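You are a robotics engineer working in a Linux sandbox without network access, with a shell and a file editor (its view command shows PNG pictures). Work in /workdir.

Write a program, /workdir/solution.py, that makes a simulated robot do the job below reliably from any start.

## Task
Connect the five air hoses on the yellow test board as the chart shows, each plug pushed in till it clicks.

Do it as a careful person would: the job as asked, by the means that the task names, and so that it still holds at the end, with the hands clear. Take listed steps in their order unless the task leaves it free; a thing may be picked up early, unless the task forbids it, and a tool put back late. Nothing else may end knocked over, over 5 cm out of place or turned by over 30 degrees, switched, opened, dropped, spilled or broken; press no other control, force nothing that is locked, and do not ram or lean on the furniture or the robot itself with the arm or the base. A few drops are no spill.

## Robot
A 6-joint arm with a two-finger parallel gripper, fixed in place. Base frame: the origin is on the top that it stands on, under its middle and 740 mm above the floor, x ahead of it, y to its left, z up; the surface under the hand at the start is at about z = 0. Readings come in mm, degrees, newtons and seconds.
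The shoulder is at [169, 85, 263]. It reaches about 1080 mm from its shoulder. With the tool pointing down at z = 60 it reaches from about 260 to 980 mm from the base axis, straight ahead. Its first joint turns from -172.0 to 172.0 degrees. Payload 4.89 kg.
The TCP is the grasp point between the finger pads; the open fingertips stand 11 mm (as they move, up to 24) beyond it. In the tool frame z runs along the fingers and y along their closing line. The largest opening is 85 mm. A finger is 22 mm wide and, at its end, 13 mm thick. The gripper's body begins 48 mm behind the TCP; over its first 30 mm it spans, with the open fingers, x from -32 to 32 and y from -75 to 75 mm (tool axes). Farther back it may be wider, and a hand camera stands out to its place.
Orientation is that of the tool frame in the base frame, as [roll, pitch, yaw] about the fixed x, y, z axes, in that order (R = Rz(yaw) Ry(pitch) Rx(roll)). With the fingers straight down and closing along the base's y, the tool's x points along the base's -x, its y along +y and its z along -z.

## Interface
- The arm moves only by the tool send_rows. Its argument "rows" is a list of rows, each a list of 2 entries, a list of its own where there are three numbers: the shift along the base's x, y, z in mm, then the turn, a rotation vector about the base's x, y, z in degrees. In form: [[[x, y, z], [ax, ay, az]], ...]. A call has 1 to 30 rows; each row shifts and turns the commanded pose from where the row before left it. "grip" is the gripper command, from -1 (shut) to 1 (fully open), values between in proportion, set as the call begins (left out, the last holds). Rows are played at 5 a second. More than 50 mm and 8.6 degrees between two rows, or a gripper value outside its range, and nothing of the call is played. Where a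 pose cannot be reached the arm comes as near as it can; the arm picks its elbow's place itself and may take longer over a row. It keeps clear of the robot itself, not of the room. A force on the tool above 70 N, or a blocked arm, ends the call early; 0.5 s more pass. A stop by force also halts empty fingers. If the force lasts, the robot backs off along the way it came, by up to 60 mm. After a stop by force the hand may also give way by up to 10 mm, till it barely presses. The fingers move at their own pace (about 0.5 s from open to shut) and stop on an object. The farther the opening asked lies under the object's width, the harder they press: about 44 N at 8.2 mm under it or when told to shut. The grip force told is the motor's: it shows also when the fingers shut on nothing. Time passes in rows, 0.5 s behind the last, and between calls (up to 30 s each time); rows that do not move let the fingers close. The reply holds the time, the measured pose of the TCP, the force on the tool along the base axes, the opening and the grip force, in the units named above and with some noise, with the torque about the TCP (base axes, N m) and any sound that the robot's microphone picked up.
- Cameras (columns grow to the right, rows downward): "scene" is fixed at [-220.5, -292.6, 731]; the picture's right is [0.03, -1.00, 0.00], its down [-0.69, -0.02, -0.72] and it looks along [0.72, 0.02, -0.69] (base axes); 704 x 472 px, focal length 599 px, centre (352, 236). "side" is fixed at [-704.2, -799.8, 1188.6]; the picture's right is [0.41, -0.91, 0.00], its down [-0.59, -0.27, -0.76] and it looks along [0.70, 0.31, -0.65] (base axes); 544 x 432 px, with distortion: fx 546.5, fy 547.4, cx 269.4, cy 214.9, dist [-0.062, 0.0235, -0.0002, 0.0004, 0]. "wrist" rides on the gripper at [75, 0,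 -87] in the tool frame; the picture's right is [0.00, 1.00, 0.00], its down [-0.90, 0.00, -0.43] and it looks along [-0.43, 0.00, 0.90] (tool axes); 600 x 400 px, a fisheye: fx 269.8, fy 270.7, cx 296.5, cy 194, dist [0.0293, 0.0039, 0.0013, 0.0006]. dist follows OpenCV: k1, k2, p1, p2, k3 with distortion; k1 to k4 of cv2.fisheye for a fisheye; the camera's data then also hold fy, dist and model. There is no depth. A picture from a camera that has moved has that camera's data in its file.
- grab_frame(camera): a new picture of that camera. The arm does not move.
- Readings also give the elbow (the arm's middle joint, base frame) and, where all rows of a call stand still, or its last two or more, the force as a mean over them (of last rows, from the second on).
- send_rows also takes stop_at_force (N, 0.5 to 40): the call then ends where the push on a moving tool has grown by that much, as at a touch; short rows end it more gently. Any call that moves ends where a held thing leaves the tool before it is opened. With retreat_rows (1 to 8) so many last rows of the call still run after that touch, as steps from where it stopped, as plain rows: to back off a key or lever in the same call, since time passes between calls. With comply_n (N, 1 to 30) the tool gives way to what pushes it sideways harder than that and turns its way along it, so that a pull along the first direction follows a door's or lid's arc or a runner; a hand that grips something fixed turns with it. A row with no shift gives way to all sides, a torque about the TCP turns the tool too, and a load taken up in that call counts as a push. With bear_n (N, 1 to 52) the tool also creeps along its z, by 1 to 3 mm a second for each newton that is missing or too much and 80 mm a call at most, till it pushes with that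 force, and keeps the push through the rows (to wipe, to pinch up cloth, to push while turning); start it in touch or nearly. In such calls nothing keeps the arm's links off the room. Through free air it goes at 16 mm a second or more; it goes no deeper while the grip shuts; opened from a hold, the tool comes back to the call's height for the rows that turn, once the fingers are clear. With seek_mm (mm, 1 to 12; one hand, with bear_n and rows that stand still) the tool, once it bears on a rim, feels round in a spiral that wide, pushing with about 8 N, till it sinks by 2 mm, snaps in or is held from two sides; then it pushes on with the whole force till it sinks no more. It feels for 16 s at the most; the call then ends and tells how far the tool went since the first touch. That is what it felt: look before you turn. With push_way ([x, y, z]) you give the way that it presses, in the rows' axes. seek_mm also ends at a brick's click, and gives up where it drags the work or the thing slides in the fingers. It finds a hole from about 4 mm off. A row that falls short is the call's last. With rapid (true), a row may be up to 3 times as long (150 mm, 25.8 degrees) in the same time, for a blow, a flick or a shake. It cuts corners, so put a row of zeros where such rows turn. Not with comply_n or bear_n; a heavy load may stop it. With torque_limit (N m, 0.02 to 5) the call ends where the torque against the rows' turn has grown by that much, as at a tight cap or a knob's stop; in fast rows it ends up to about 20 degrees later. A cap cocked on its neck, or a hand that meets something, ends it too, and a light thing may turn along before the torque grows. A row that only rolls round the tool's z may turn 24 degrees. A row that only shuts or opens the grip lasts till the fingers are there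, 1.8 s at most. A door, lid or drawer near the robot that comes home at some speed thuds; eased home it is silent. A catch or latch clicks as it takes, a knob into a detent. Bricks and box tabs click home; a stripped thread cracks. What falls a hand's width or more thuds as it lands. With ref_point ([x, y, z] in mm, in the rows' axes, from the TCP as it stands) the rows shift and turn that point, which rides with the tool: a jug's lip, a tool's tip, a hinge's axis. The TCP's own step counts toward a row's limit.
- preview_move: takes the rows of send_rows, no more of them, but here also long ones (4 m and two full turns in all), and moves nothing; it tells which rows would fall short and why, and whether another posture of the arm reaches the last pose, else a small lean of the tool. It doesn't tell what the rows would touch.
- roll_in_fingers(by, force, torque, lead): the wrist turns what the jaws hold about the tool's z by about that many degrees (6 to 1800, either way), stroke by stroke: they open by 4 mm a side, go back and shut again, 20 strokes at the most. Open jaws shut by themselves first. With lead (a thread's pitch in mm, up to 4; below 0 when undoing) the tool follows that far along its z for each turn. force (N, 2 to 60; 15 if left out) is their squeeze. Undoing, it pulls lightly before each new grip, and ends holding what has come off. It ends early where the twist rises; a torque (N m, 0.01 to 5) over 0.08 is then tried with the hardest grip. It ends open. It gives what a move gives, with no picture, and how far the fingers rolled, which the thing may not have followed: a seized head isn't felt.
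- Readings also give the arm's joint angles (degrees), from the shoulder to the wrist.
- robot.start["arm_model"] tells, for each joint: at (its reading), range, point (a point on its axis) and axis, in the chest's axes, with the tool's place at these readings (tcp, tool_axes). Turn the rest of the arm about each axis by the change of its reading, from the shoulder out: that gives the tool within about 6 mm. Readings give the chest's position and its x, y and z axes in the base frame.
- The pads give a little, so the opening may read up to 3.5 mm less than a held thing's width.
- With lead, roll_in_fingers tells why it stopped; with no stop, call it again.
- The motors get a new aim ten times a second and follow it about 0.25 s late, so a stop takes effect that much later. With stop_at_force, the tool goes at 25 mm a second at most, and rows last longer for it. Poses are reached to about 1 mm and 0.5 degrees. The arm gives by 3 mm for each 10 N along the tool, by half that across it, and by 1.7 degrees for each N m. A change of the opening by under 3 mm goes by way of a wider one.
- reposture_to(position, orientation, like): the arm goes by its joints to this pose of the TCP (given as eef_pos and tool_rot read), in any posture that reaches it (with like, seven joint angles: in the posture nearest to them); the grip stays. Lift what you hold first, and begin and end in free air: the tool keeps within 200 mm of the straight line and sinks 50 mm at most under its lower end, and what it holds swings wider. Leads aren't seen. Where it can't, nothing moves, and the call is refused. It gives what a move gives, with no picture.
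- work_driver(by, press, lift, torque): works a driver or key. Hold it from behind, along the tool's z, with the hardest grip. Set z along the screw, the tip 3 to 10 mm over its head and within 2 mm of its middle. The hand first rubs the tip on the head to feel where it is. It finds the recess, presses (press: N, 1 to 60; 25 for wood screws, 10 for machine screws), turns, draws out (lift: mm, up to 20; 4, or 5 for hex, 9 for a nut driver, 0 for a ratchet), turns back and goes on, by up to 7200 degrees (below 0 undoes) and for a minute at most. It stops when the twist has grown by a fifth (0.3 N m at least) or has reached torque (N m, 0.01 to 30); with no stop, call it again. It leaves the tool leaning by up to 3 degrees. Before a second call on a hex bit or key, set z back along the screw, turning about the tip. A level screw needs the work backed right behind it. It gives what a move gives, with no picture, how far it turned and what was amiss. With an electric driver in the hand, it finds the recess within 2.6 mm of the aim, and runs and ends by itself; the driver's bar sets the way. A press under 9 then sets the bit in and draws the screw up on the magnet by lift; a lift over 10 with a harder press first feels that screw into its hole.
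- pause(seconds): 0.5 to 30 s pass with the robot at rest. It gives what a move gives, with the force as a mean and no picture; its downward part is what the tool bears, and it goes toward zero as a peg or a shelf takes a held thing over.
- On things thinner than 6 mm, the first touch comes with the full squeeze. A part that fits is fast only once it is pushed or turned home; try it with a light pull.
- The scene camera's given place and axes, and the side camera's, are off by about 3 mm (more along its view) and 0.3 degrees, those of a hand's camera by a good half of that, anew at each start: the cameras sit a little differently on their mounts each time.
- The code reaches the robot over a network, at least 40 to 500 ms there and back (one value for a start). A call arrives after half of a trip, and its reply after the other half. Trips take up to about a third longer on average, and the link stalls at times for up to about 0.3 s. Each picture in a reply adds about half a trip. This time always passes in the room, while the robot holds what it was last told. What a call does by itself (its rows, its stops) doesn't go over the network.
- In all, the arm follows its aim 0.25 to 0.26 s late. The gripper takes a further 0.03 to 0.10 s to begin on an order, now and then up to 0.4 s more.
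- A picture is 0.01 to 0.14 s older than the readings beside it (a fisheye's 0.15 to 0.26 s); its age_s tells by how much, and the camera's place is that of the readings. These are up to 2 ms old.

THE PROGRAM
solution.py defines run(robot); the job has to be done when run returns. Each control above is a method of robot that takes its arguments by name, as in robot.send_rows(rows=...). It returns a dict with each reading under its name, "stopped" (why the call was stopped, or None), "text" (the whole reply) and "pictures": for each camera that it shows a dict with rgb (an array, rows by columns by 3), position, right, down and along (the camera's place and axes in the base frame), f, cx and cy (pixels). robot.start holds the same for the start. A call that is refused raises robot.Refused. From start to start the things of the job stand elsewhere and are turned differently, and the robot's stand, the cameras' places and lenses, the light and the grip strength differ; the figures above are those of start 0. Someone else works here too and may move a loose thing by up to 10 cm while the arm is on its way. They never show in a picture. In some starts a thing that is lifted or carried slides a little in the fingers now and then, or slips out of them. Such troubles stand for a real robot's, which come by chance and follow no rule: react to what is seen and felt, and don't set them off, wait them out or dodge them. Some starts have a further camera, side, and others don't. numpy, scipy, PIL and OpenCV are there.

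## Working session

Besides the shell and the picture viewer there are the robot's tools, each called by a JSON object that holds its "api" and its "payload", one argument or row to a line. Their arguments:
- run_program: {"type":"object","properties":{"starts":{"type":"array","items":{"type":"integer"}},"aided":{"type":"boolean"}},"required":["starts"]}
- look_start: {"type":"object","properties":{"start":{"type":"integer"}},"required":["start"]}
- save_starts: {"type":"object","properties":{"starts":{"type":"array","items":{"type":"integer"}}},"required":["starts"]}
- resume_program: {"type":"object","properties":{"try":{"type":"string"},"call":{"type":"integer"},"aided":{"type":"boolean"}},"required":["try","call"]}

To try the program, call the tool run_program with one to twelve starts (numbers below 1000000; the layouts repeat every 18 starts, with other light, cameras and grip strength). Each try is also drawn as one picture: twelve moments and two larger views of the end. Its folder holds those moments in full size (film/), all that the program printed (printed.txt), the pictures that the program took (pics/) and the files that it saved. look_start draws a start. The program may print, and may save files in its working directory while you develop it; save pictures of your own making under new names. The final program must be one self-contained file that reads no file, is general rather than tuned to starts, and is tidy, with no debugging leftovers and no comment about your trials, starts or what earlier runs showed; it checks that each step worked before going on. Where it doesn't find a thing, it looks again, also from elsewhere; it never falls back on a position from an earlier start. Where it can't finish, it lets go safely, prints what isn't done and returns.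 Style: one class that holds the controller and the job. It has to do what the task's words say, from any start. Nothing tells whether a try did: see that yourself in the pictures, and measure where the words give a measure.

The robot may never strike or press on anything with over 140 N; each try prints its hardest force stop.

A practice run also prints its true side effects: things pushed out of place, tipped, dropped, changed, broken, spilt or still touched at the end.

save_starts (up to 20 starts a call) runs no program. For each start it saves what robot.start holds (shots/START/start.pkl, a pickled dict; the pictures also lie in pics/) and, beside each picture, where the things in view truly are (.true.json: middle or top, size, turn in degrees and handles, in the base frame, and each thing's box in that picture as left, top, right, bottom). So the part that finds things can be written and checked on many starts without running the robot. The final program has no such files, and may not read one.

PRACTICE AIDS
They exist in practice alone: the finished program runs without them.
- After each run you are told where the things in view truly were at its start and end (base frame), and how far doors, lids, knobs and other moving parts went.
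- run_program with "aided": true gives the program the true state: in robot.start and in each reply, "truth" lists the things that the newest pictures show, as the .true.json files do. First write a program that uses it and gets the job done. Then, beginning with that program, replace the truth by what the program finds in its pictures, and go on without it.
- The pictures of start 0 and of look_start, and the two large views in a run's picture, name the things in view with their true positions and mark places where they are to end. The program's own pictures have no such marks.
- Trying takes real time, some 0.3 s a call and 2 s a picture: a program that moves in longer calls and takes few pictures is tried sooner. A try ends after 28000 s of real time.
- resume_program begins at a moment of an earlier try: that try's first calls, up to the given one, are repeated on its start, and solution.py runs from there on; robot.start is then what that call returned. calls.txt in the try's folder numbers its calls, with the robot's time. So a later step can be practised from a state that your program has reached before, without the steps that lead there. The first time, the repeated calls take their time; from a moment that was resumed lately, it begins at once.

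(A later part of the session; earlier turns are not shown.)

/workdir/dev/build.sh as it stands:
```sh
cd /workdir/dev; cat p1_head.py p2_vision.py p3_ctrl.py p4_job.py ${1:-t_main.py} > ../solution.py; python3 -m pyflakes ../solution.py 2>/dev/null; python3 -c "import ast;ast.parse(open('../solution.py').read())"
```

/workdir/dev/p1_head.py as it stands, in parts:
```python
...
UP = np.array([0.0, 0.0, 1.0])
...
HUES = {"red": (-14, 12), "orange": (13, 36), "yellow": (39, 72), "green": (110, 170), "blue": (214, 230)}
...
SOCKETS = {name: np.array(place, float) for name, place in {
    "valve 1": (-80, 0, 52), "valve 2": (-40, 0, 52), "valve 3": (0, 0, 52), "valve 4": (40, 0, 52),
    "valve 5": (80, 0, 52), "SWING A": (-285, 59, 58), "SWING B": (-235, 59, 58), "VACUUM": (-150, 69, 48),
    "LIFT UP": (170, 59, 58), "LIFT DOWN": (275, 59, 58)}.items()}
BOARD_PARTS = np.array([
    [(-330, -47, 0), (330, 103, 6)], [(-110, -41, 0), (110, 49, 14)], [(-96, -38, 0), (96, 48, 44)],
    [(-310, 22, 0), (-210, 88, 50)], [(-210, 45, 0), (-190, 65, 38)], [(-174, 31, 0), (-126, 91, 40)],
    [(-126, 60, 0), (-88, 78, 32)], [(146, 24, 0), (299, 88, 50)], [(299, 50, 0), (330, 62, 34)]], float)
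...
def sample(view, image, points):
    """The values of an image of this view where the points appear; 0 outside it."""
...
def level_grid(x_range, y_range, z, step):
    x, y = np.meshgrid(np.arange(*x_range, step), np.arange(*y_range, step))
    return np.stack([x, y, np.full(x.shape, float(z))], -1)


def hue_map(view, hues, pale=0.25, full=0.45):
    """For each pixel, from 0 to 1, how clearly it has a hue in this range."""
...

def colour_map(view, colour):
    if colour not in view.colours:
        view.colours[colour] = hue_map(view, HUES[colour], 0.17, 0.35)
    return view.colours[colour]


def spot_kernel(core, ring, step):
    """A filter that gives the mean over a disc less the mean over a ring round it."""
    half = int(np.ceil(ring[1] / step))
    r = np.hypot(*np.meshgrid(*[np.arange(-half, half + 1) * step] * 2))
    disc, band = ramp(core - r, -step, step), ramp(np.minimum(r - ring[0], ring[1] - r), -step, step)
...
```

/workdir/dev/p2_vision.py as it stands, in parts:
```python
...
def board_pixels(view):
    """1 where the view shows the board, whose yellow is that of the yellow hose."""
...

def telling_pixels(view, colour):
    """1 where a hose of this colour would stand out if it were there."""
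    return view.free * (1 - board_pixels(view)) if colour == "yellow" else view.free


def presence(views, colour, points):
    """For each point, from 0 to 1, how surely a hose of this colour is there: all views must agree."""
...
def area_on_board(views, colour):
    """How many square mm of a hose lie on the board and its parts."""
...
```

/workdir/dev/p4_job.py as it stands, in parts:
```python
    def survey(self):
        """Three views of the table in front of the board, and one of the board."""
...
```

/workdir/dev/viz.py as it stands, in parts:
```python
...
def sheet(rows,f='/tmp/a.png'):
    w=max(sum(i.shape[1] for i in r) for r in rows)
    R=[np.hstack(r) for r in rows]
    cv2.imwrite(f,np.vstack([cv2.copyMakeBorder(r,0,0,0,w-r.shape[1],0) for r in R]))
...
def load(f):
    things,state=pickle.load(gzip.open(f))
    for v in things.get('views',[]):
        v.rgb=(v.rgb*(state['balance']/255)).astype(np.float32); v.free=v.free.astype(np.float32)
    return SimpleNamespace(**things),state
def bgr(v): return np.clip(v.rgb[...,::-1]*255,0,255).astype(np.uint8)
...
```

```bash
cd /workdir/dev; sed -n 1,420p p4_job.py
```

```text
    def survey(self):
        """Three views of the table in front of the board, and one of the board."""
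        stations = [((-140, -110, 0), -70), ((10, -110, 0), 30), ((0, 10, 30), -70), ((150, -110, 0), -70)]
        views = []
        for target, back in stations[::1 if self.pose[0][0] < 0 else -1]:
            self.look_at(target, [(side, back, height) for height in (340, 385) for side in (0, -60, 60)],
                         (270, 250, 290))
            views.append(self.look())
        if self.table_edge is None:
            self.table_edge = find_table_edge(views)
        self.keep("survey", views=views)
        return views

    def close_views(self, place, azimuth):
        """Two views of a plug from close by, from either side of the azimuth in which it points."""
        views = []
        for side in (1, -1):
            offsets = [side * across * heading(azimuth + 90) + along * heading(azimuth) + height * UP
                       for height in (175, 230, 290) for along in (50, 0, -60) for across in (90, 45)]
            self.look_at(place, offsets, azimuth + np.array([0, 20, -20, 45, -45, 90, -90]), 0.3)
            views.append(self.look())
        return views

    # Taking a plug

    def grasp_choices(self, centre, azimuth, dip, stances):
        """Ways to take a plug by its body, the fingers slanting along it from behind, and what they cost."""
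        slants, lifts, skews = np.array(list(product(
            (42, 49, 35, 56), (-2, 0, 1, 1.5, 2, 3, 4.5, 6), (0, 8, -8, 16, -16))), float).T
        axes = heading(azimuth + skews, dip)
        rotations = tool_axes(azimuth + skews, 90 - slants - dip)
        ends = centre + 5 * axes + lifts[:, None] * heading(azimuth + skews, dip - 90)
        positions = ends - FINGER_REACH * rotations[:, :, 2]
        costs, joints = self.pose_costs(positions, rotations, tips=0.2, body=6.0)
        costs += self.pose_costs(positions - BACK_OFF * rotations[:, :, 2], rotations)[0] / 2
        costs += np.abs(slants - 42) / 5 + (lifts + 2) ** 2 / 6 + (skews / 6) ** 2
        if stances:
            costs += self.with_roll(stances, joints[:, 5]).min(1)
        return costs, positions, rotations, axes

    def plan_grasp(self, plug, views, stances=None, like=None):
        """The best way to take a plug that keeps the fingers off the other hoses."""
        azimuth, dip = plug.angles[:2]
        centre = plug.centre
        if centre[2] < 11.5 and abs(dip) < 9:
            centre, dip = np.r_[centre[:2], BODY_HALF[2]], 0.0
        costs, positions, rotations, axes = self.grasp_choices(centre, azimuth, dip, stances)
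        costs += 25 * sum(np.linalg.norm(centre - place) < 12 for place in self.refused)
        if like:
            costs[np.abs(self.posture(positions, rotations)[0][:, 5] - self.reading["joint angles"][-1]) > 40] = np.inf
        fingers = positions[:, None] + finger_points(PICK_OPENING, 3.0) @ rotations.transpose(0, 2, 1)
        touches = {other: touched_volume(views, other, centre, fingers) for other in PLAN if other != plug.colour}
        costs += 3 * np.sqrt(sum(touches.values()))
        best = int(np.argmin(costs))
        return SimpleNamespace(plug=plug, centre=centre, axis=axes[best], pose=(positions[best], rotations[best]),
                               cost=costs[best], touches={other: int(n[best]) for other, n in touches.items() if n[best]})

    def take(self, colour, place, azimuth, stances=None):
        """Look at the plug near this place from close by, once more on the way in, and grasp it."""
        for _ in range(3):
            views = self.close_views(place, azimuth)
            plugs = [plug for plug in find_plugs(views, colour) if np.linalg.norm(plug.centre - place) < 110]
            if not plugs:
                self.keep("lost", views=views, colour=colour, place=place)
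                break
            plug = min(plugs, key=lambda plug: np.linalg.norm(plug.centre - place))
            place, azimuth = plug.centre, plug.angles[0]
            bow = self.bows.pop(colour, None)
            grasp = self.plan_grasp(plug, views, stances)
            if bow is not None:
                self.bows[colour] = bow
            if grasp.cost == np.inf:
                self.keep("lost", views=views, colour=colour, place=place)
                break
            position, rotation = grasp.pose
            self.travel([(position - BACK_OFF * rotation[:, 2], rotation)])
            views.append(self.look())
            plug = fit_plug(views, colour, plug.centre, plug.angles)
            self.tell(plug)
            self.keep("take", plug=plug, views=views)
            if plug and plug.sound and np.linalg.norm(plug.centre - place) < 4:
                self.bows.pop(colour, None)
                grasp = self.plan_grasp(plug, views, stances, like=True)
                self.note("grasp", grasp.cost, grasp.touches)
                if grasp.cost == np.inf:
                    break
                return self.close_on(colour, grasp.centre, grasp.axis, grasp.pose)
        self.refused.append(place)
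        raise RuntimeError(f"the {colour} plug could not be made out or reached")

    def close_on(self, colour, centre, axis, pose):
        """Slide the open fingers over a plug's body, feeling for things in the way, and shut them."""
        position, rotation = pose
        self.move([(position - 20 * rotation[:, 2], rotation)], 15.0, settle=2)
        if self.follow([pose], 3.0, stop_at_force=5.0):
            self.note("touch", (self.pose[0] - position) @ rotation)
            self.move([(self.pose[0] - 1.0 * rotation[:, 2], rotation)])
        if (position - self.pose[0]) @ rotation[:, 2] < 5:
            self.rest(4, grip=-1.0)
        if not 11 < self.reading["opening"] < (17 if centre[2] < 9 else 20.5):
            self.note("closed", self.reading["opening"], (self.pose[0] - position) @ rotation)
            self.refused.append(centre)
            raise RuntimeError(f"the fingers did not get the {colour} plug")
        position, rotation = self.pose
        self.opening = self.reading["opening"]
        self.hold = SimpleNamespace(colour=colour, place=(centre - position) @ rotation * (1, 0, 1), far_end=None,
                                    slant=np.degrees(np.arctan2(axis @ rotation[:, 0], axis @ rotation[:, 2])))
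        self.note("hold", self.reading["opening"], self.reading["grasp_force"], self.hold.place, self.hold.slant)

    def grip_seated(self, socket):
        """Grasp the plug that stands in a socket."""
        colour = self.seated.pop(socket)
        self.bows.pop(colour, None)
        stances = self.stances(socket)
        if colour in self.landings:
            stances = self.clear_of(stances, self.landings[colour])
        azimuth = stances.azimuths[stances.costs.argmin()]
        position, rotation = self.socket_pose(socket, azimuth, TIP - SEATED - 2)
        try:
            self.travel([(position - BACK_OFF * rotation[:, 2], rotation)])
            self.close_on(colour, SOCKETS[socket] + SEATED * UP, -UP, (position, rotation))
        except RuntimeError:
            self.seated[socket] = colour
            raise
        return azimuth

    def held_pose(self, centre, azimuth, dip):
        """The tool pose that has the held plug at this place, dipping so far, the camera toward the azimuth."""
        hold = self.hold or USUAL_HOLD
        rotation = tool_axes(azimuth, 90 - hold.slant - dip)
        return centre - rotation @ hold.place, rotation

    def held_plug(self):
        """The middle and the axis of the held plug."""
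        position, rotation = self.pose
        slant = np.radians(self.hold.slant)
        return position + rotation @ self.hold.place, rotation @ (np.sin(slant), 0, np.cos(slant))

    def check_hold(self):
        """See whether the plug still sits in the fingers, and how far it has slid."""
        view = self.look()
        centre, axis = self.held_plug()
        shift, score = body_shift(view, self.hold.colour, centre, axis)
        self.keep("hold", views=[view], pose=self.pose, hold=self.hold)
        self.tell(SimpleNamespace(colour=self.hold.colour, centre=centre, axis=axis, angles=np.array([azimuth_of(self.pose[1][:, 0]), 90, 0]), errors=[self.reading["opening"]], grow=shift, stub=score))
        if score < 0.25 or abs(shift) > 9:
            raise RuntimeError(f"the {self.hold.colour} plug sits badly in the fingers")
        self.hold.place = self.hold.place + shift * axis @ self.pose[1]

    def release(self):
        """Open the fingers and draw them back."""
        self.hold = None
        self.set_opening(PICK_OPENING)
        position, rotation = self.pose
        self.move([(position - BACK_OFF * rotation[:, 2], rotation)], 12.0)

    # Carrying

    def hang_pose(self, spot, facing, height):
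        """The pose in which the free end of the held hose hangs over a spot."""
        return self.held_pose(np.r_[spot[:2], height] + HANG_REACH * heading(facing), facing, HANG_DIP)

    def carry_hanging(self, spot, facing, then):
        """Peel the held hose up from over its far end, bring that end over a spot, and go on to further poses."""
        centre, far_end = self.held_plug()[0], self.hold.far_end
        position, rotation = self.pose
        now = azimuth_of(rotation[:, 0])
        lifted = [(position + 45 * UP, rotation)]
        ways = []
        for height, whole, start, most in product((345, 310), (0, 360, -360), (0, 0.4, 0.8), (45, 0)):
            first = now + np.clip(wrap(azimuth_of(centre - far_end) - now), -most, most)
            last = first + wrap(facing - first) + whole
            if abs(last - first) < 330:
                steps = np.linspace(0, 1, 3 + int(abs(last - first) / 25))
                way = [self.hang_pose(far_end + (start + (1 - start) * t) * (spot - far_end),
                                      first + t * (last - first), height) for t in steps]
                over_edge = sum(max(self.table_edge + 100 - place[1], 0) for place, _ in way)
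                cost = self.path_cost(lifted + way + then[:1], most_roll=400)
                ways.append((cost + 15 * start + (345 - height) / 10 + over_edge / 20 - most / 45, way))
        cost, way = min(ways, key=lambda entry: entry[0])
        self.note("hang way", cost, len(way), way[0][0].round(), way[-1][0].round())
        if cost == np.inf:
            raise RuntimeError("no clear way to carry the hose")
        self.move(lifted, 10.0, settle=0)
        self.hold.far_end = spot
        self.move(way, 20.0, 6.0, settle=2)
        self.film()
        self.move(then, 15.0, 5.0, settle=2)

    def landing_way(self, plan):
        """From hanging over the landing spot: set the free end down, stand the plug up, and turn to the socket."""
        goal = SOCKETS[plan.socket] + 75 * UP
        start = np.r_[plan.spot[:2], 245] + HANG_REACH * heading(plan.facing)
        swing = wrap(plan.azimuth - plan.facing)
        ways = []
        for upright, begin in product((0.4, 0.7, 1.0), (0.4, 0.2, 0.0)):
            way = [self.held_pose(start + t * (goal - start), plan.facing + swing * ramp(t, begin, 1),
                                  np.interp(t, (0, upright), (HANG_DIP, 90))) for t in np.linspace(0, 1, 11)]
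            way.append(self.socket_pose(plan.socket, plan.azimuth, -18.0))
            ways.append((self.path_cost(way, most_roll=220) + 4 * upright - 8 * begin, way))
        cost, way = min(ways, key=lambda entry: entry[0])
        self.note("landing way", cost)
        if cost == np.inf:
            raise RuntimeError(f"no clear way to {plan.socket}")
        return way

    def carry_round(self, anchor, goal):
        """Swing the held plug round the front of its hose's seated end to a pose."""
        centre, axis = self.held_plug()
        position, rotation = self.pose
        end = goal[0] + goal[1] @ self.hold.place
        bearings = [wrap(azimuth_of(place - anchor) + 90) - 90 for place in (centre, end)]
        radii = [np.linalg.norm((place - anchor)[:2]) for place in (centre, end)]
        facings = azimuth_of(rotation[:, 0]), azimuth_of(goal[1][:, 0])
        dips = [90 - self.hold.slant - np.degrees(np.arcsin(r[2, 0])) for r in (rotation, goal[1])]
        lifted = [(position + 35 * UP, rotation)]
        ways = []
        for height, bulge, veer in product((125, 170), (0, -40, 30), (0, 20, -20, 40, -40)):
            way = []
            for t in np.linspace(0, 1, 7)[1:]:
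                radius = min(np.interp(t, (0, 1), radii) + bulge * np.sin(np.pi * t), 260)
                place = np.r_[anchor[:2], height] + radius * heading(np.interp(t, (0, 1), bearings))
                facing = facings[0] + t * wrap(facings[1] - facings[0]) + veer * np.sqrt(abs(np.sin(np.pi * t)))
                way.append(self.held_pose(place, facing, np.interp(t, (0, 0.8), dips)))
            cost = self.path_cost(lifted + way + [goal], most_roll=220)
            ways.append((cost + abs(bulge) / 20 + abs(veer) / 10, way))
        cost, way = min(ways, key=lambda entry: entry[0])
        self.note("round way", cost)
        if cost == np.inf:
            raise RuntimeError("no clear way to carry the plug")
        self.move(lifted, 10.0, settle=0)
        self.move(way + [goal], 18.0, 6.0, settle=2)

    def lay_down(self, views, others):
        """Lay the held hose along the board where it is least in the way of the other hoses and their plugs."""
        lanes = []
        for x, y, facing in product(range(-140, 261, 50), np.arange(self.table_edge + 70, -90, 15.0), (180, 168, 192, 20)):
            line = np.array([x, y, 4.0]) + np.linspace(-185, 185, 75)[:, None] * heading(facing)
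            if line[:, 1].min() < self.table_edge + 55 or line[:, 1].max() > -80:
                continue
            poses = [self.hang_pose(line[0], facing, 310), self.hang_pose(line[0], facing, 245),
                     self.held_pose(line[-1] + 16 * UP, facing, 0.0)]
            strip = line[:, None] + np.linspace(-24, 24, 13)[:, None] * heading(facing + 90)
            cost = self.pose_costs(*zip(*poses), tips=2.0)[0].sum() + max(self.table_edge + 100 - y, 0) / 10
            if cost < np.inf:
                cover = sum(presence(views, other, strip) for other in PLAN if other != self.hold.colour) + 0 * strip[..., 0]
                cost += 40 * cover.mean() + 30 * cover[-8:].mean()
                cost += sum(np.maximum(45 - np.linalg.norm(line - place, axis=1).min(), 0) / 5 for place in others)
                lanes.append((cost, line[0], facing, poses[1:]))
        if not lanes:
            raise RuntimeError("no room to lay the hose down")
        cost, spot, facing, (touch, end) = min(lanes, key=lambda lane: lane[0])
        self.note("lane", cost, spot, facing)
        self.carry_hanging(spot, facing, [touch, self.held_pose(spot + 310 * heading(facing) + 130 * UP, facing, 25.0), end])
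        self.release()
        self.film()

    # Plugging in

    def socket_pose(self, socket, azimuth, depth):
        """The tool pose that has the held plug upright, its tip so deep in a socket."""
        return self.held_pose(SOCKETS[socket] + (TIP - depth) * UP, azimuth, 90.0)

    def stances(self, socket):
        """The sides from which the hand may push a plug into a socket, with their costs and wrist rolls."""
        azimuths = np.arange(130.0, 411.0, 10.0)
        positions, rotations = self.socket_pose(socket, azimuths, TIP - SEATED)
        costs, joints = self.pose_costs(positions, rotations, tips=-5.0, body=4.0, opening=2 * BODY_HALF[1])
        costs += self.pose_costs(positions + 40 * UP, rotations, tips=8.0)[0] / 2
        costs += self.pose_costs(positions - BACK_OFF * rotations[:, :, 2], rotations, tips=8.0)[0] / 2
        return SimpleNamespace(azimuths=azimuths, costs=costs + np.abs(azimuths - 270) / 30, rolls=joints[:, 5])

    @staticmethod
    def clear_of(stances, trailing):
        """The stances, dearer where the hand would be in the way of a hose that trails in this direction."""
        apart = np.abs(wrap(stances.azimuths - trailing))
        return SimpleNamespace(**{**vars(stances), "costs": stances.costs + np.maximum(85 - apart, 0) ** 2 / 200})

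    @staticmethod
    def with_roll(stances, rolls):
        """For each of these wrist rolls, the costs of the stances if the hose is not to wind round the hand."""
        return stances.costs + np.maximum(np.abs(stances.rolls - np.asarray(rolls)[:, None]) - 120, 0)

    def second_stances(self, first, second):
        return self.clear_of(self.stances(second), azimuth_of(SOCKETS[first] - SOCKETS[second]))

    def plan_first_push(self, socket, bearing, stances):
        """For a hose that is to trail on this bearing: how to set its free end down and then stand at the socket."""
        spot = SOCKETS[socket] * (1, 1, 0) + LANDING_REACH * heading(bearing)
        swings = np.array([0.0, 30, -30, 55, -55])
        hang_costs, joints = self.pose_costs(*zip(*[self.hang_pose(spot, bearing + 180 + swing, height)
                                                    for height in (310, 245) for swing in swings]))
        costs = self.with_roll(self.clear_of(stances, bearing), joints[:len(swings), 5])
        costs += (hang_costs.reshape(2, -1).sum(0) + np.abs(swings) / 25)[:, None]
        swing, stance = np.unravel_index(costs.argmin(), costs.shape)
        return SimpleNamespace(cost=costs.min(), socket=socket, spot=spot, bearing=bearing,
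                               facing=bearing + 180 + swings[swing], azimuth=stances.azimuths[stance])

    def plan_landing(self, colour, views):
        """Which socket gets the first plug, and where the other plug is set down to await its turn."""
        plans = []
        for first, second in (PLAN[colour], PLAN[colour][::-1]):
            stances, later = self.stances(first), self.second_stances(first, second)
            for bearing in np.arange(195.0, 346.0, 10.0):
                plan = self.plan_first_push(first, bearing, stances)
                if plan.cost == np.inf or not self.table_edge + 60 < plan.spot[1] < -95:
                    continue
                for stray, further in ((0, 0), (8, 15), (-8, 15)):
                    place = SOCKETS[first] * (1, 1, 0) + (LANDING_REACH + further) * heading(bearing + stray) + 18 * UP
                    plan.cost += min(self.grasp_choices(place, bearing + stray, 42.0, later)[0].min(), 150) / 3
                around = level_grid((-36, 37), (-36, 37), 4, 3) + plan.spot
                plan.cost += 20 * sum(presence(views, other, around).mean() for other in PLAN if other != colour)
                plan.cost += max(self.table_edge + 100 - plan.spot[1], plan.spot[1] + 130, 0) / 10
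                plans.append(plan)
        if not plans:
            raise RuntimeError(f"the sockets of the {colour} hose can't be reached")
        return min(plans, key=lambda plan: plan.cost)

    def depth_in(self, socket):
        return SOCKETS[socket][2] + TIP - self.held_plug()[0][2]

    def press_home(self, socket):
        """Push the held plug on down till the force rises; tells whether it has clicked."""
        if "snap" not in self.heard:
            position, rotation = self.pose
            stopped = self.follow([(position - (19 - self.depth_in(socket)) * UP, rotation)], 1.0, stop_at_force=14.0)
            self.note("press", bool(stopped), self.depth_in(socket), self.reading["force"], self.heard.split())
        return "snap" in self.heard

    def push_in(self, socket, azimuth):
        """Push the held plug into a socket till it clicks, and let go of it."""
        for search in (6, 10):
            self.check_hold()
            self.move([self.socket_pose(socket, azimuth, -5.0)], 5.0, settle=2)
            self.listen()
            stopped = self.follow([self.socket_pose(socket, azimuth, 6.0)], 1.5, stop_at_force=4.0)
            self.note("push", bool(stopped), self.depth_in(socket), (self.held_plug()[0] - SOCKETS[socket])[:2], self.reading["force"], self.heard.split())
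            if stopped and self.depth_in(socket) < 4.5:
                self.rest(5, bear_n=14, seek_mm=search, push_way=[0, 0, -1])
                self.note("seek", self.reading["stopped"][17:50], self.depth_in(socket), (self.held_plug()[0] - SOCKETS[socket])[:2], self.heard.split())
            if self.depth_in(socket) > 3 and self.press_home(socket) or "snap" in self.heard:
                self.seated[socket] = self.hold.colour
                self.release()
                return
            self.move([(self.pose[0] + 22 * UP, self.pose[1])], 5.0)
            self.move([self.socket_pose(socket, azimuth, -18.0)], 5.0, settle=2)
        raise RuntimeError(f"the plug did not click into {socket}")

    def listen(self):
        """Begin to listen afresh; a plug that was heard to pop out calls for a check of all."""
        self.doubt |= "pop" in self.heard
        self.heard = ""

    # The job

    def seated_ends(self, colour):
        return [socket for socket in PLAN[colour] if socket in self.seated]

    def plug_first(self, plan):
        """Hang the held hose over its landing spot, set the free end down and push the held plug in."""
        colour = self.hold.colour
        plan = self.plan_first_push(plan.socket, plan.bearing, self.stances(plan.socket))
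        self.note("landing", *vars(plan).values())
        self.carry_hanging(plan.spot, plan.facing, self.landing_way(plan))
        self.landings[colour] = plan.bearing
        self.push_in(plan.socket, plan.azimuth)
        self.bows[colour] = hose_bow(plan.socket, plan.spot + 18 * UP, heading(plan.bearing, 42))

    def begin_hose(self):
        """Connect one end of the next hose, or first move a hose that is in the way of that."""
        views = self.survey()
        loose = [colour for colour in PLAN if not self.seated_ends(colour)]
        ready = [colour for colour in loose if not set(COMES_AFTER[colour]) & set(loose)]
        plugs = [plug for colour in loose for plug in find_plugs(views, colour)]
        grasps = sorted((self.plan_grasp(plug, views) for plug in plugs), key=lambda grasp: grasp.cost)
        self.note("grasps", *[f"{g.plug.colour}{g.centre.round().astype(int).tolist()}={g.cost:.0f}{''.join(c[0] for c in g.touches)}" for g in grasps])
        grasps = [grasp for grasp in grasps if grasp.cost < np.inf]
        areas = {colour: area_on_board(views, colour) for colour in loose if colour != "yellow"}
        self.note("areas", areas)
        across = [colour for colour, area in areas.items() if area > 300]
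        movable = [grasp for grasp in grasps if self.shifted.count(grasp.plug.colour) < 2]
        wanted = [grasp for grasp in grasps if grasp.plug.colour in ready and set(across) <= {grasp.plug.colour}]
        if not wanted:
            aside = [grasp for grasp in movable if grasp.plug.colour in across] or movable
        else:
            blocking = {colour for grasp in wanted for colour in grasp.touches}
            aside = [grasp for grasp in movable if grasp.plug.colour in blocking and grasp.cost < wanted[0].cost - 12]
        choices = aside or wanted or [grasp for grasp in grasps if grasp.plug.colour in ready]
        if not choices:
            raise RuntimeError("no plug can be taken")
        plug = choices[0].plug
        plan = None if aside else self.plan_landing(plug.colour, views)
        self.note("CHOSE", plug.colour, "aside" if aside else "")
        self.take(plug.colour, plug.centre, plug.angles[0])
        twins = [other.centre for other in plugs if other.colour == plug.colour and other is not plug]
        self.hold.far_end = twins[0] if len(twins) == 1 else plug.centre - 360 * heading(plug.angles[0])
        if aside:
            self.shifted.append(plug.colour)
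            self.lay_down(views, [other.centre for other in plugs if other.colour != plug.colour])
        else:
            self.plug_first(plan)

    def find_free_end(self, colour, socket):
        """Where the free plug of a hose with one end in this socket rests, and its azimuth; or None."""
        mouth = SOCKETS[socket]
        if colour in self.landings:
            bearing = self.landings[colour]
            spot = mouth * (1, 1, 0) + LANDING_REACH * heading(bearing)
            self.look_at(spot, [back * heading(bearing) + height * UP for height in (320, 370) for back in (0, -60, -120)],
                         bearing + np.array([0, 20, -20, 45, -45, 90, -90]))
            view = self.look()
            places = [view.position + ray * (view.position[2] - 18) / -ray[2] for ray in body_rays(view, colour)]
            places = [place for place in places if np.linalg.norm(place - spot) < 130 and place[1] < -50]
            if len(places) == 1:
                self.note("landed", places[0] - spot, azimuth_of(places[0] - mouth) % 360, np.linalg.norm((places[0] - mouth)[:2]))
                return places[0], azimuth_of(places[0] - mouth)
        views = self.survey()
        for plug in find_plugs(views, colour):
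            if self.plan_grasp(plug, views).cost < 45:
```

```bash
cd /workdir/dev; sed -n '421,$p' p4_job.py; cat t_main.py; cat viz.py mont.py
```

```text
                return plug.centre, plug.angles[0]
        return None

    def finish_hose(self, colour):
        """Connect the free end of a hose; if it can't be had where it lies, unplug the hose and begin anew."""
        first, second = sorted(PLAN[colour], key=lambda socket: socket not in self.seated)
        self.tries[colour] += 1
        found = self.find_free_end(colour, first) if self.tries[colour] % 4 else None
        if not found:
            plan = self.plan_landing(colour, [])
            self.grip_seated(first)
            self.hold.far_end = SOCKETS[first] * (1, 1, 0) + LANDING_REACH * heading(self.landings.get(colour, 270))
            self.move([(self.pose[0] + 25 * UP, self.pose[1])], 3.0)
            self.heard = ""
            self.tries[colour] = 0
            return self.plug_first(plan)
        place, azimuth = found
        self.bows.pop(colour, None)
        stances = self.second_stances(first, second)
        self.landings[colour] = azimuth_of(place - SOCKETS[first])
        self.bows[colour] = hose_bow(first, place, heading(azimuth, 42))[:-3]
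        self.take(colour, place, azimuth, stances)
        stances = self.second_stances(first, second)
        costs = self.with_roll(stances, self.reading["joint angles"][-1:])[0]
        azimuth = stances.azimuths[costs.argmin()]
        self.note("second push", costs.min(), azimuth)
        if costs.min() == np.inf:
            raise RuntimeError(f"{second} can't be reached with this grasp")
        self.carry_round(SOCKETS[first], self.socket_pose(second, azimuth, -18.0))
        self.push_in(second, azimuth)
        self.bows[colour] = hose_bow(first, SOCKETS[second] + SEATED * UP, -UP)
        self.film()

    def inspect(self):
        """Look at all plugs that should be seated; press down those that stand high and note those that are out."""
        self.listen()
        self.doubt = False
        views = []
        for x in (-215, -110, 20, 200):
            self.look_at((x, 30, 60), [(side, back, height) for height, back in ((140, -230), (190, -230), (260, -180))
                                       for side in (0, 50, -50, -110)], (270, 290, 250, 230))
            views.append(self.look())
        self.keep("inspect", views=views)
        for socket, colour in list(self.seated.items()):
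            centre = SOCKETS[socket] + SEATED * UP
            sights = np.array([body_shift(view, colour, centre, -UP) for view in views
                               if sample(view, view.free, centre) > 0.9 and np.linalg.norm(view.position - centre) < 400])
            self.note("inspect", socket, sights.round(1))

    def recover(self):
        """After a mishap: put down what is still held, open the fingers and draw back."""
        if self.hold and self.reading["opening"] > 9:
            colour = self.hold.colour
            try:
                for socket in self.seated_ends(colour):
                    bearing = self.landings[colour]
                    spot = SOCKETS[socket] * (1, 1, 0) + LANDING_REACH * heading(bearing) + 24 * UP
                    self.carry_round(SOCKETS[socket], self.held_pose(spot, bearing, 42.0))
                    self.bows[colour] = hose_bow(socket, spot, heading(bearing, 42))[:-3]
                if not self.seated_ends(colour) and self.held_plug()[0][2] > 30:
                    return self.lay_down([], [])
            except RuntimeError as trouble:
                print(f"could not put the {colour} hose down as planned: {trouble}")
        self.release()

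    def work(self):
        self.locate_board()
        mishaps = 0
        while mishaps < 3:
            ends = {colour: len(self.seated_ends(colour)) for colour in PLAN}
            try:
                if 1 in ends.values():
                    self.finish_hose(min(ends, key=lambda colour: ends[colour] != 1))
                elif 0 in ends.values():
                    self.begin_hose()
                else:
                    self.inspect()
                    break
            except RuntimeError as trouble:
                mishaps += 1
                self.note("MISHAP", str(trouble)[:120])
                self.film()
                self.recover()
        self.note("SEATED", len(self.seated), "mishaps", mishaps)

    # DEV
    def film(self):
        self.robot.grab_frame(camera="scene")

    def keep(self, tag, **things):
        import pickle, gzip
        if "views" in things:
            things["views"] = [SimpleNamespace(**{**vars(v), "colours": {}, "rgb": np.round(v.rgb / self.balance * 255).astype(np.uint8), "free": v.free > 0.5}) for v in things["views"]]
        state = {k: v for k, v in vars(self).items() if k not in ("robot", "log")}
        state["reading"] = {k: v for k, v in self.reading.items() if k != "pictures"}
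        pickle.dump((things, state), gzip.open(f"k{self.reading['time_s']:04.0f}_{tag}.pkl", "wb", 1))

    def tell(self, plug):
        if plug is None:
            return self.note("plug None")
        off = None
        if self.truth:
            T = [(np.array(t["centre"]) - self.origin) @ self.axes for t in self.truth if t["name"] == plug.colour + " hose plug"]
            H = [(np.array(c) - self.origin) @ self.axes for t in self.truth if t["name"] == plug.colour + " air hose" for c in t["corners"]]
            if T:
                q = min(T, key=lambda q: np.linalg.norm(q - plug.centre))
                A = plug_axes(*plug.angles[:2], 0)
                off = (q - plug.centre) @ A - (2.5, 0, 0)
                if H:
                    d = unit(q - min(H, key=lambda h: np.linalg.norm(h - q))) @ A
                    off = np.r_[off, np.degrees(d[1:])]
        self.note(" plug", plug.centre.round(1), plug.angles.round(), np.array(plug.errors), plug.grow, plug.stub, "true off", None if off is None else off.round(1))

    def note(self, *things):
        line = f"[{self.reading['time_s']:.0f}] " + " ".join(str(np.round(np.asarray(t, float), 2).tolist() if isinstance(t, (np.ndarray, float, np.floating)) else t) for t in things)
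        open("log.txt", "a").write(line + "\n")
        if things[0] in ("MISHAP", "SEATED"):
            print(line)


def run(robot):
    HoseJob(robot).work()
import sys; sys.path.insert(0,'/workdir')
from solution import *
def crop(view,p,size=26,out=300,colour=None):
    """zoomed picture, colour map, with model outline"""
    scale=np.linalg.norm(p.centre-view.position)/view.focal[0]
    c=project(view,p.centre); r=size/scale
    g=np.stack(np.meshgrid(np.linspace(-r,r,out),np.linspace(-r,r,out)),-1)+c
    gf=g.astype(np.float32)
    im=np.clip(cv2.remap(view.rgb,gf,None,cv2.INTER_CUBIC)[...,::-1]*255,0,255).astype(np.uint8)
    m=cv2.remap(colour_map(view,p.colour),gf,None,cv2.INTER_NEAREST)
    mm=cv2.cvtColor((m*200).astype(np.uint8),cv2.COLOR_GRAY2BGR)
    b,s,me=plug_gaps(view,pixel_rays(view,g.reshape(-1,2)),np.r_[p.centre,p.angles])
    for a,col in ((b,(255,0,255)),(s,(255,255,0))):
        cs=cv2.findContours((a.reshape(out,out)<0).astype(np.uint8),cv2.RETR_LIST,cv2.CHAIN_APPROX_NONE)[0]
        cv2.drawContours(im,cs,-1,col,1); cv2.drawContours(mm,cs,-1,col,1)
    return im,mm
def sheet(rows,f='/tmp/a.png'):
    w=max(sum(i.shape[1] for i in r) for r in rows)
    R=[np.hstack(r) for r in rows]
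    cv2.imwrite(f,np.vstack([cv2.copyMakeBorder(r,0,0,0,w-r.shape[1],0) for r in R]))
import pickle,gzip,glob
def load(f):
    things,state=pickle.load(gzip.open(f))
    for v in things.get('views',[]):
        v.rgb=(v.rgb*(state['balance']/255)).astype(np.float32); v.free=v.free.astype(np.float32)
    return SimpleNamespace(**things),state
def bgr(v): return np.clip(v.rgb[...,::-1]*255,0,255).astype(np.uint8)
def job(state,n):
    st=pickle.load(open(f'/workdir/shots/{n%18}/start.pkl','rb'))
    j=HoseJob(SimpleNamespace(start=st)); vars(j).update(state); return j
np.set_printoptions(precision=2,suppress=True,linewidth=200)
import sys,cv2,numpy as np
# usage: mont.py cols scale crop(x0,y0,x1,y1|-) files...
cols=int(sys.argv[1]); sc=float(sys.argv[2]); crop=sys.argv[3]; ims=[]
for f in sys.argv[4:]:
    im=cv2.imread(f)
    if crop!='-':
        x0,y0,x1,y1=map(int,crop.split(',')); im=im[y0:y1,x0:x1]
    im=cv2.resize(im,None,fx=sc,fy=sc,interpolation=cv2.INTER_CUBIC if sc>1 else cv2.INTER_AREA)
    cv2.putText(im,f.split('/')[-1][:-4],(3,14),0,0.5,(255,255,255),3); cv2.putText(im,f.split('/')[-1][:-4],(3,14),0,0.5,(0,0,0),1); ims.append(im)
h=max(i.shape[0] for i in ims); w=max(i.shape[1] for i in ims)
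ims=[cv2.copyMakeBorder(i,0,h-i.shape[0],0,w-i.shape[1],0) for i in ims]
while len(ims)%cols: ims.append(np.zeros_like(ims[0]))
cv2.imwrite('/tmp/a.png',np.vstack([np.hstack(ims[i:i+cols]) for i in range(0,len(ims),cols)]))
```

```bash
cd /workdir; ls runs runs/010_start*; cat dev/o4.py dev/o2.py; ls runs/009_start2
```

```text
runs:
002_start9
003_start1
004_start1
005_start1
006_start1
007_start1
008_start1
009_start0
009_start2
009_start4
010_start1
010_start10
010_start3

runs/010_start1:
calls.txt
film
film.png
k0036_survey.pkl
k0053_take.pkl
k0079_hold.pkl
k0105_take.pkl
pics
printed.txt
solution.py

runs/010_start10:
calls.txt
film
film.png
k0033_survey.pkl
k0050_take.pkl
k0075_hold.pkl
k0100_take.pkl
pics
printed.txt
solution.py

runs/010_start3:
calls.txt
film
film.png
k0038_survey.pkl
k0055_take.pkl
k0082_hold.pkl
k0107_take.pkl
pics
printed.txt
solution.py
import sys; sys.path.insert(0,'..')
from solution import *
import pickle
np.set_printoptions(precision=0,suppress=True,linewidth=220)
def job(run):
    d=pickle.load(open(run+'/survey.pkl','rb')); n=int(run.split('start')[1])%18
    st=pickle.load(open(f'../shots/{n}/start.pkl','rb'))
    j=HoseJob(SimpleNamespace(start=st)); j.origin,j.axes,j.mount,j.board_found=d['origin'],d['axes'],d['mount'],True
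    return j
if __name__=='__main__':
  for run,sock,cols in (('../runs/009_start0','SWING A',['yellow','orange']),('../runs/009_start2','SWING A',['yellow','orange']),('../runs/009_start4','LIFT DOWN',['red'])):
    j=job(run)
    for c in cols:
        a,b=PLAN[c]; j.seated[a]=j.seated[b]=c; j.bows[c]=hose_curve(SOCKETS[a]+29*UP,UP,SOCKETS[b]+29*UP,UP)
    az=np.arange(180.,391,10); P,R=j.socket_pose(sock,az,12)
    print(run,sock); print('az   ',az)
    for nm,PP,op in (('seat',P,14),('up',P+40*UP,26),('back',P-55*R[:,:,2],26)):
        r=j.clearances(PP,R,op); print(nm,'spare',r.spare); print('  tips',r.tips); print('  body',r.body); print('  brush',r.brush)
        if nm=='seat': print('  q',r.joints[[3,9,12,15]])
import sys; sys.path.insert(0,'..')
from solution import *
import pickle,time,json,glob
np.set_printoptions(precision=1,suppress=True)
for run in sys.argv[1:]:
    d=pickle.load(open(run+'/survey.pkl','rb')); n=int(run.split('start')[1])%18
    T=json.load(open(f'../shots/{n}/pics/000_side.true.json'))
    T=T if isinstance(T,list) else T.get('things',T)
    g=level_grid((-200,200),(-220,-70),0,4); v=d['V'][1]
    px=sample(v,v.rgb.astype(np.float32),g).reshape(-1,3); tab=np.median(px/px.mean(1,keepdims=True),0)
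    for v in d['V']: v.rgb=(v.rgb/tab/255).astype(np.float32)
    for c in HUES:
        t=time.time(); P=find_plugs(d['V'],c); t=time.time()-t
        tr=[(np.array(x['centre'])-d['origin'])@d['axes'] for x in T if x['name']==c+' hose plug']
        for p in P:
            q=min(tr,key=lambda q:np.linalg.norm(q-p.centre)); e=q-p.centre
            print(n,c,p.centre,p.angles,'err',np.round(p.errors,2).tolist(),'grow %.2f stub %.2f'%(p.grow,p.stub),p.sound,e@plug_axes(p.angles[0],p.angles[1],0),'%.1fs'%t)
        for q in tr:
            if all(np.linalg.norm(q-p.centre)>8 for p in P): print(n,c,'MISSED',q)
calls.txt
film
film.png
pics
printed.txt
solution.py
survey.pkl
```

View /workdir/start0/pics/000_scene.png

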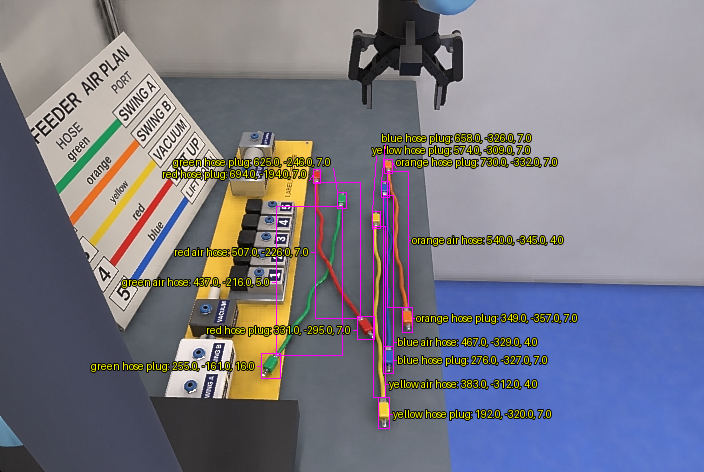

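```bash
cd /workdir/dev; sh build.sh; cat > o5.py <<'E'
from viz import *
rows=[]
for f in sorted(glob.glob('../runs/010_*/k*survey.pkl')):
    t,s=load(f)
    r=[]
    for v in t.views:
        h=cv2.cvtColor(v.rgb,cv2.COLOR_RGB2HSV)
        b=(board_pixels(v)*v.free>0.5)&(h[...,1]>0.4)&(h[...,0]<70)&(h[...,0]>15)
        o=((1-board_pixels(v))*v.free>0.5)&(h[...,1]>0.5)&(h[...,0]<38)&(h[...,0]>12)
        y=((1-board_pixels(v))*v.free>0.5)&(h[...,1]>0.5)&(h[...,0]<70)&(h[...,0]>38)
        print(f[8:20],'board',np.percentile(h[...,0][b],[1,5,25,50,75,95]),'orange',np.percentile(h[...,0][o],[5,25,50,75,95]) if o.any() else '','yellow',np.percentile(h[...,0][y],[5,50,95]))
    v=t.views[2]
    rows.append([bgr(v),cv2.cvtColor((colour_map(v,'orange')*255).astype(np.uint8),cv2.COLOR_GRAY2BGR),cv2.cvtColor((colour_map(v,'blue')*255).astype(np.uint8),cv2.COLOR_GRAY2BGR)])
sheet(rows)
E
python3 o5.py
```

```text
010_start1/k board [29.16 36.08 39.14 40.37 43.41 47.66] orange [19.05 21.31 22.71 23.67 24.79] yellow [46.83 49.31 51.47]
010_start1/k board [31.36 35.97 39.38 41.62 45.16 48.73] orange [17.22 19.83 22.34 24.26 27.23] yellow [45.09 47.93 51.01]
010_start1/k board [32.46 35.99 38.76 40.34 45.69 50.17] orange [12.34 12.49 13.32 15.42 15.83] yellow [44.25 46.83 50.7 ]
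010_start1/k board [28.79 35.04 39.19 41.61 44.85 47.91] orange [18.65 21.66 24.42 27.45 30.75] yellow [44.49 47.52 51.43]
010_start10/ board [31.58 37.36 41.11 44.66 47.66 52.18] orange [18.09 20.74 22.22 23.18 30.48] yellow [40.62 45.35 51.53]
010_start10/ board [31.95 35.82 39.48 41.44 44.84 50.99] orange [17.09 20.39 22.28 23.62 35.45] yellow [39.74 44.14 53.79]
010_start10/ board [32.47 35.81 39.14 41.16 47.67 54.13] orange [16.5  19.59 21.7  22.94 33.05] yellow [40.63 44.62 54.08]
010_start10/ board [30.01 35.12 40.32 43.7  46.92 53.16] orange [16.57 18.43 19.63 20.77 24.95] yellow [40.66 43.86 50.2 ]
010_start3/k board [32.46 36.17 39.48 40.75 42.56 45.65] orange [17.4  20.03 21.65 22.68 24.09] yellow [44.88 48.12 50.67]
010_start3/k board [32.56 35.55 38.86 39.86 42.03 45.96] orange [15.91 18.65 20.89 22.02 24.77] yellow [43.72 47.55 50.22]
010_start3/k board [32.7  35.47 38.47 39.7  41.16 46.1 ] orange [12.44 14.52 18.23 24.64 36.29] yellow [43.38 46.86 49.68]
010_start3/k board [30.54 34.25 39.12 41.68 43.56 48.69] orange [16.65 19.08 20.54 21.42 23.27] yellow [41.45 43.5  46.63]
```

View /tmp/a.png

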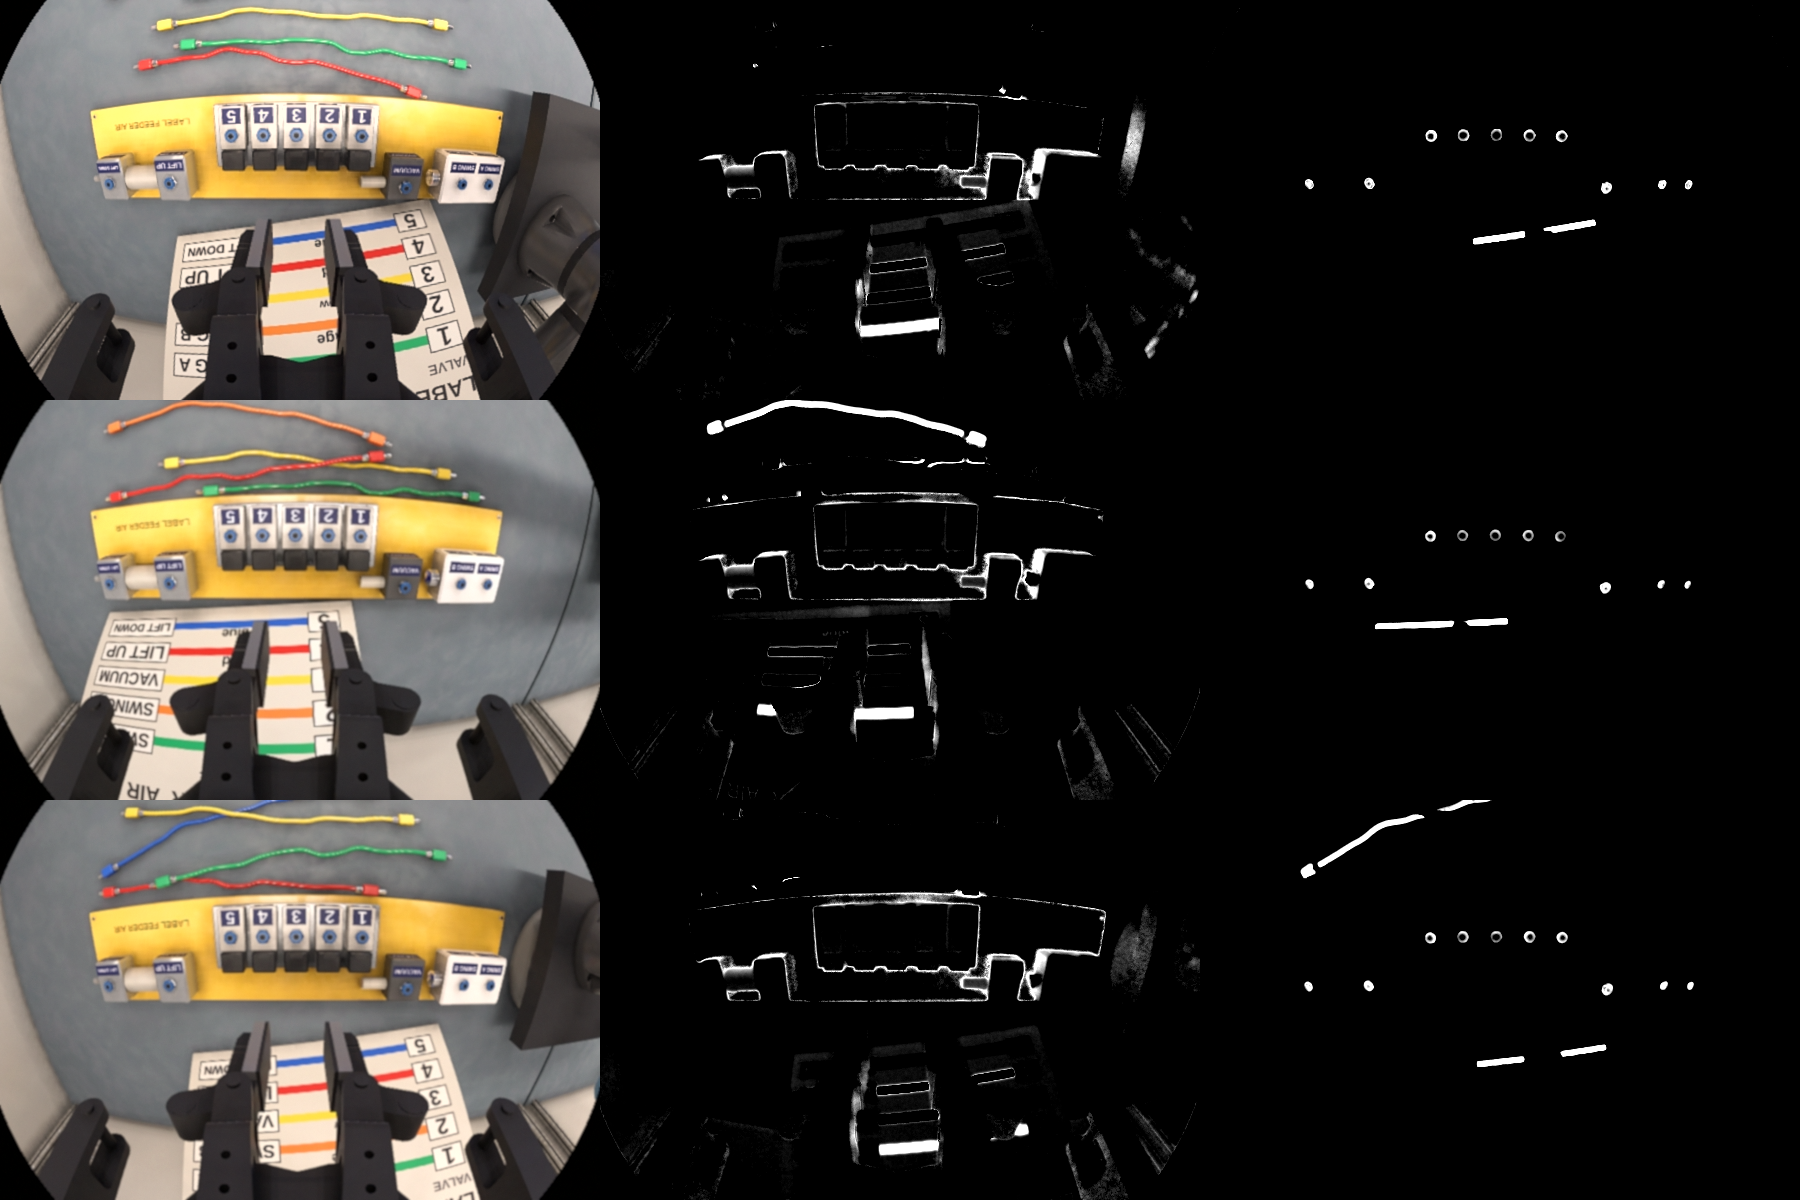

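```bash
cd /workdir/dev; python3 - <<'E'
import re
s=open('p1_head.py').read()
old='''def colour_map(view, colour):
    if colour not in view.colours:
        view.colours[colour] = hue_map(view, HUES[colour], 0.17, 0.35)
    return view.colours[colour]


'''
assert old in s
s=s.replace(old,'')
open('p1_head.py','w').write(s)
s=open('p2_vision.py').read()
s=s.replace('''def telling_pixels(''','''def colour_map(view, colour):
    """For each pixel, from 0 to 1, how clearly it has a hose's colour; the board's shadows are nearly orange."""
    if colour not in view.colours:
        view.colours[colour] = hue_map(view, HUES[colour], 0.17, 0.35)
        if colour == "orange":
            view.colours[colour] *= 1 - board_pixels(view) * hue_map(view, (27, 60), 0.1, 0.2)
    return view.colours[colour]


def telling_pixels(''')
open('p2_vision.py','w').write(s)
E
sh build.sh; cat > o5.py <<'E'
from viz import *
def found(views,colour):
    step = 2.0
    grid = level_grid((-320, 320), (-25, 100), 0, step)
    for low, high in BOARD_PARTS:
        grid[((grid >= low) & (grid <= high))[..., :2].all(-1), 2] = high[2]
    found = np.max([presence(views, colour, grid + rise * UP) for rise in (3, 10, 17, 24, 31)], 0) > 0.6
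    for mouth in SOCKETS.values():
        found &= np.linalg.norm((grid - mouth)[..., :2], axis=-1) > 14
    return found
rows=[]
VV=[load(f)[0].views for f in sorted(glob.glob('../runs/010_*/k*survey.pkl'))]
for run in (0,2,4):
    d=pickle.load(open(f'../runs/009_start{run}/survey.pkl','rb'))
    g=level_grid((-200,200),(-220,-70),0,4); v=d['V'][1]
    px=sample(v,v.rgb.astype(np.float32),g).reshape(-1,3); tab=np.median(px/px.mean(1,keepdims=True),0)
    for v in d['V']: v.rgb=(v.rgb/tab/255).astype(np.float32); v.colours={}
    VV.append(d['V'])
for V in VV:
    print({c:area_on_board(V,c) for c in HUES})
    rows.append([cv2.copyMakeBorder(cv2.cvtColor((found(V,c)*255).astype(np.uint8)[::-1],cv2.COLOR_GRAY2BGR),1,1,1,1,0,value=(0,0,255)) for c in HUES])
sheet(rows)
E
python3 o5.py
```

```text
{'red': np.float64(0.0), 'orange': np.float64(4.0), 'yellow': np.float64(860.0), 'green': np.float64(0.0), 'blue': np.float64(92.0)}
{'red': np.float64(0.0), 'orange': np.float64(4.0), 'yellow': np.float64(968.0), 'green': np.float64(0.0), 'blue': np.float64(40.0)}
{'red': np.float64(0.0), 'orange': np.float64(0.0), 'yellow': np.float64(660.0), 'green': np.float64(0.0), 'blue': np.float64(308.0)}
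{'red': np.float64(0.0), 'orange': np.float64(808.0), 'yellow': np.float64(596.0), 'green': np.float64(0.0), 'blue': np.float64(1112.0)}
{'red': np.float64(0.0), 'orange': np.float64(840.0), 'yellow': np.float64(552.0), 'green': np.float64(2180.0), 'blue': np.float64(1088.0)}
{'red': np.float64(1572.0), 'orange': np.float64(1908.0), 'yellow': np.float64(336.0), 'green': np.float64(0.0), 'blue': np.float64(1076.0)}
```

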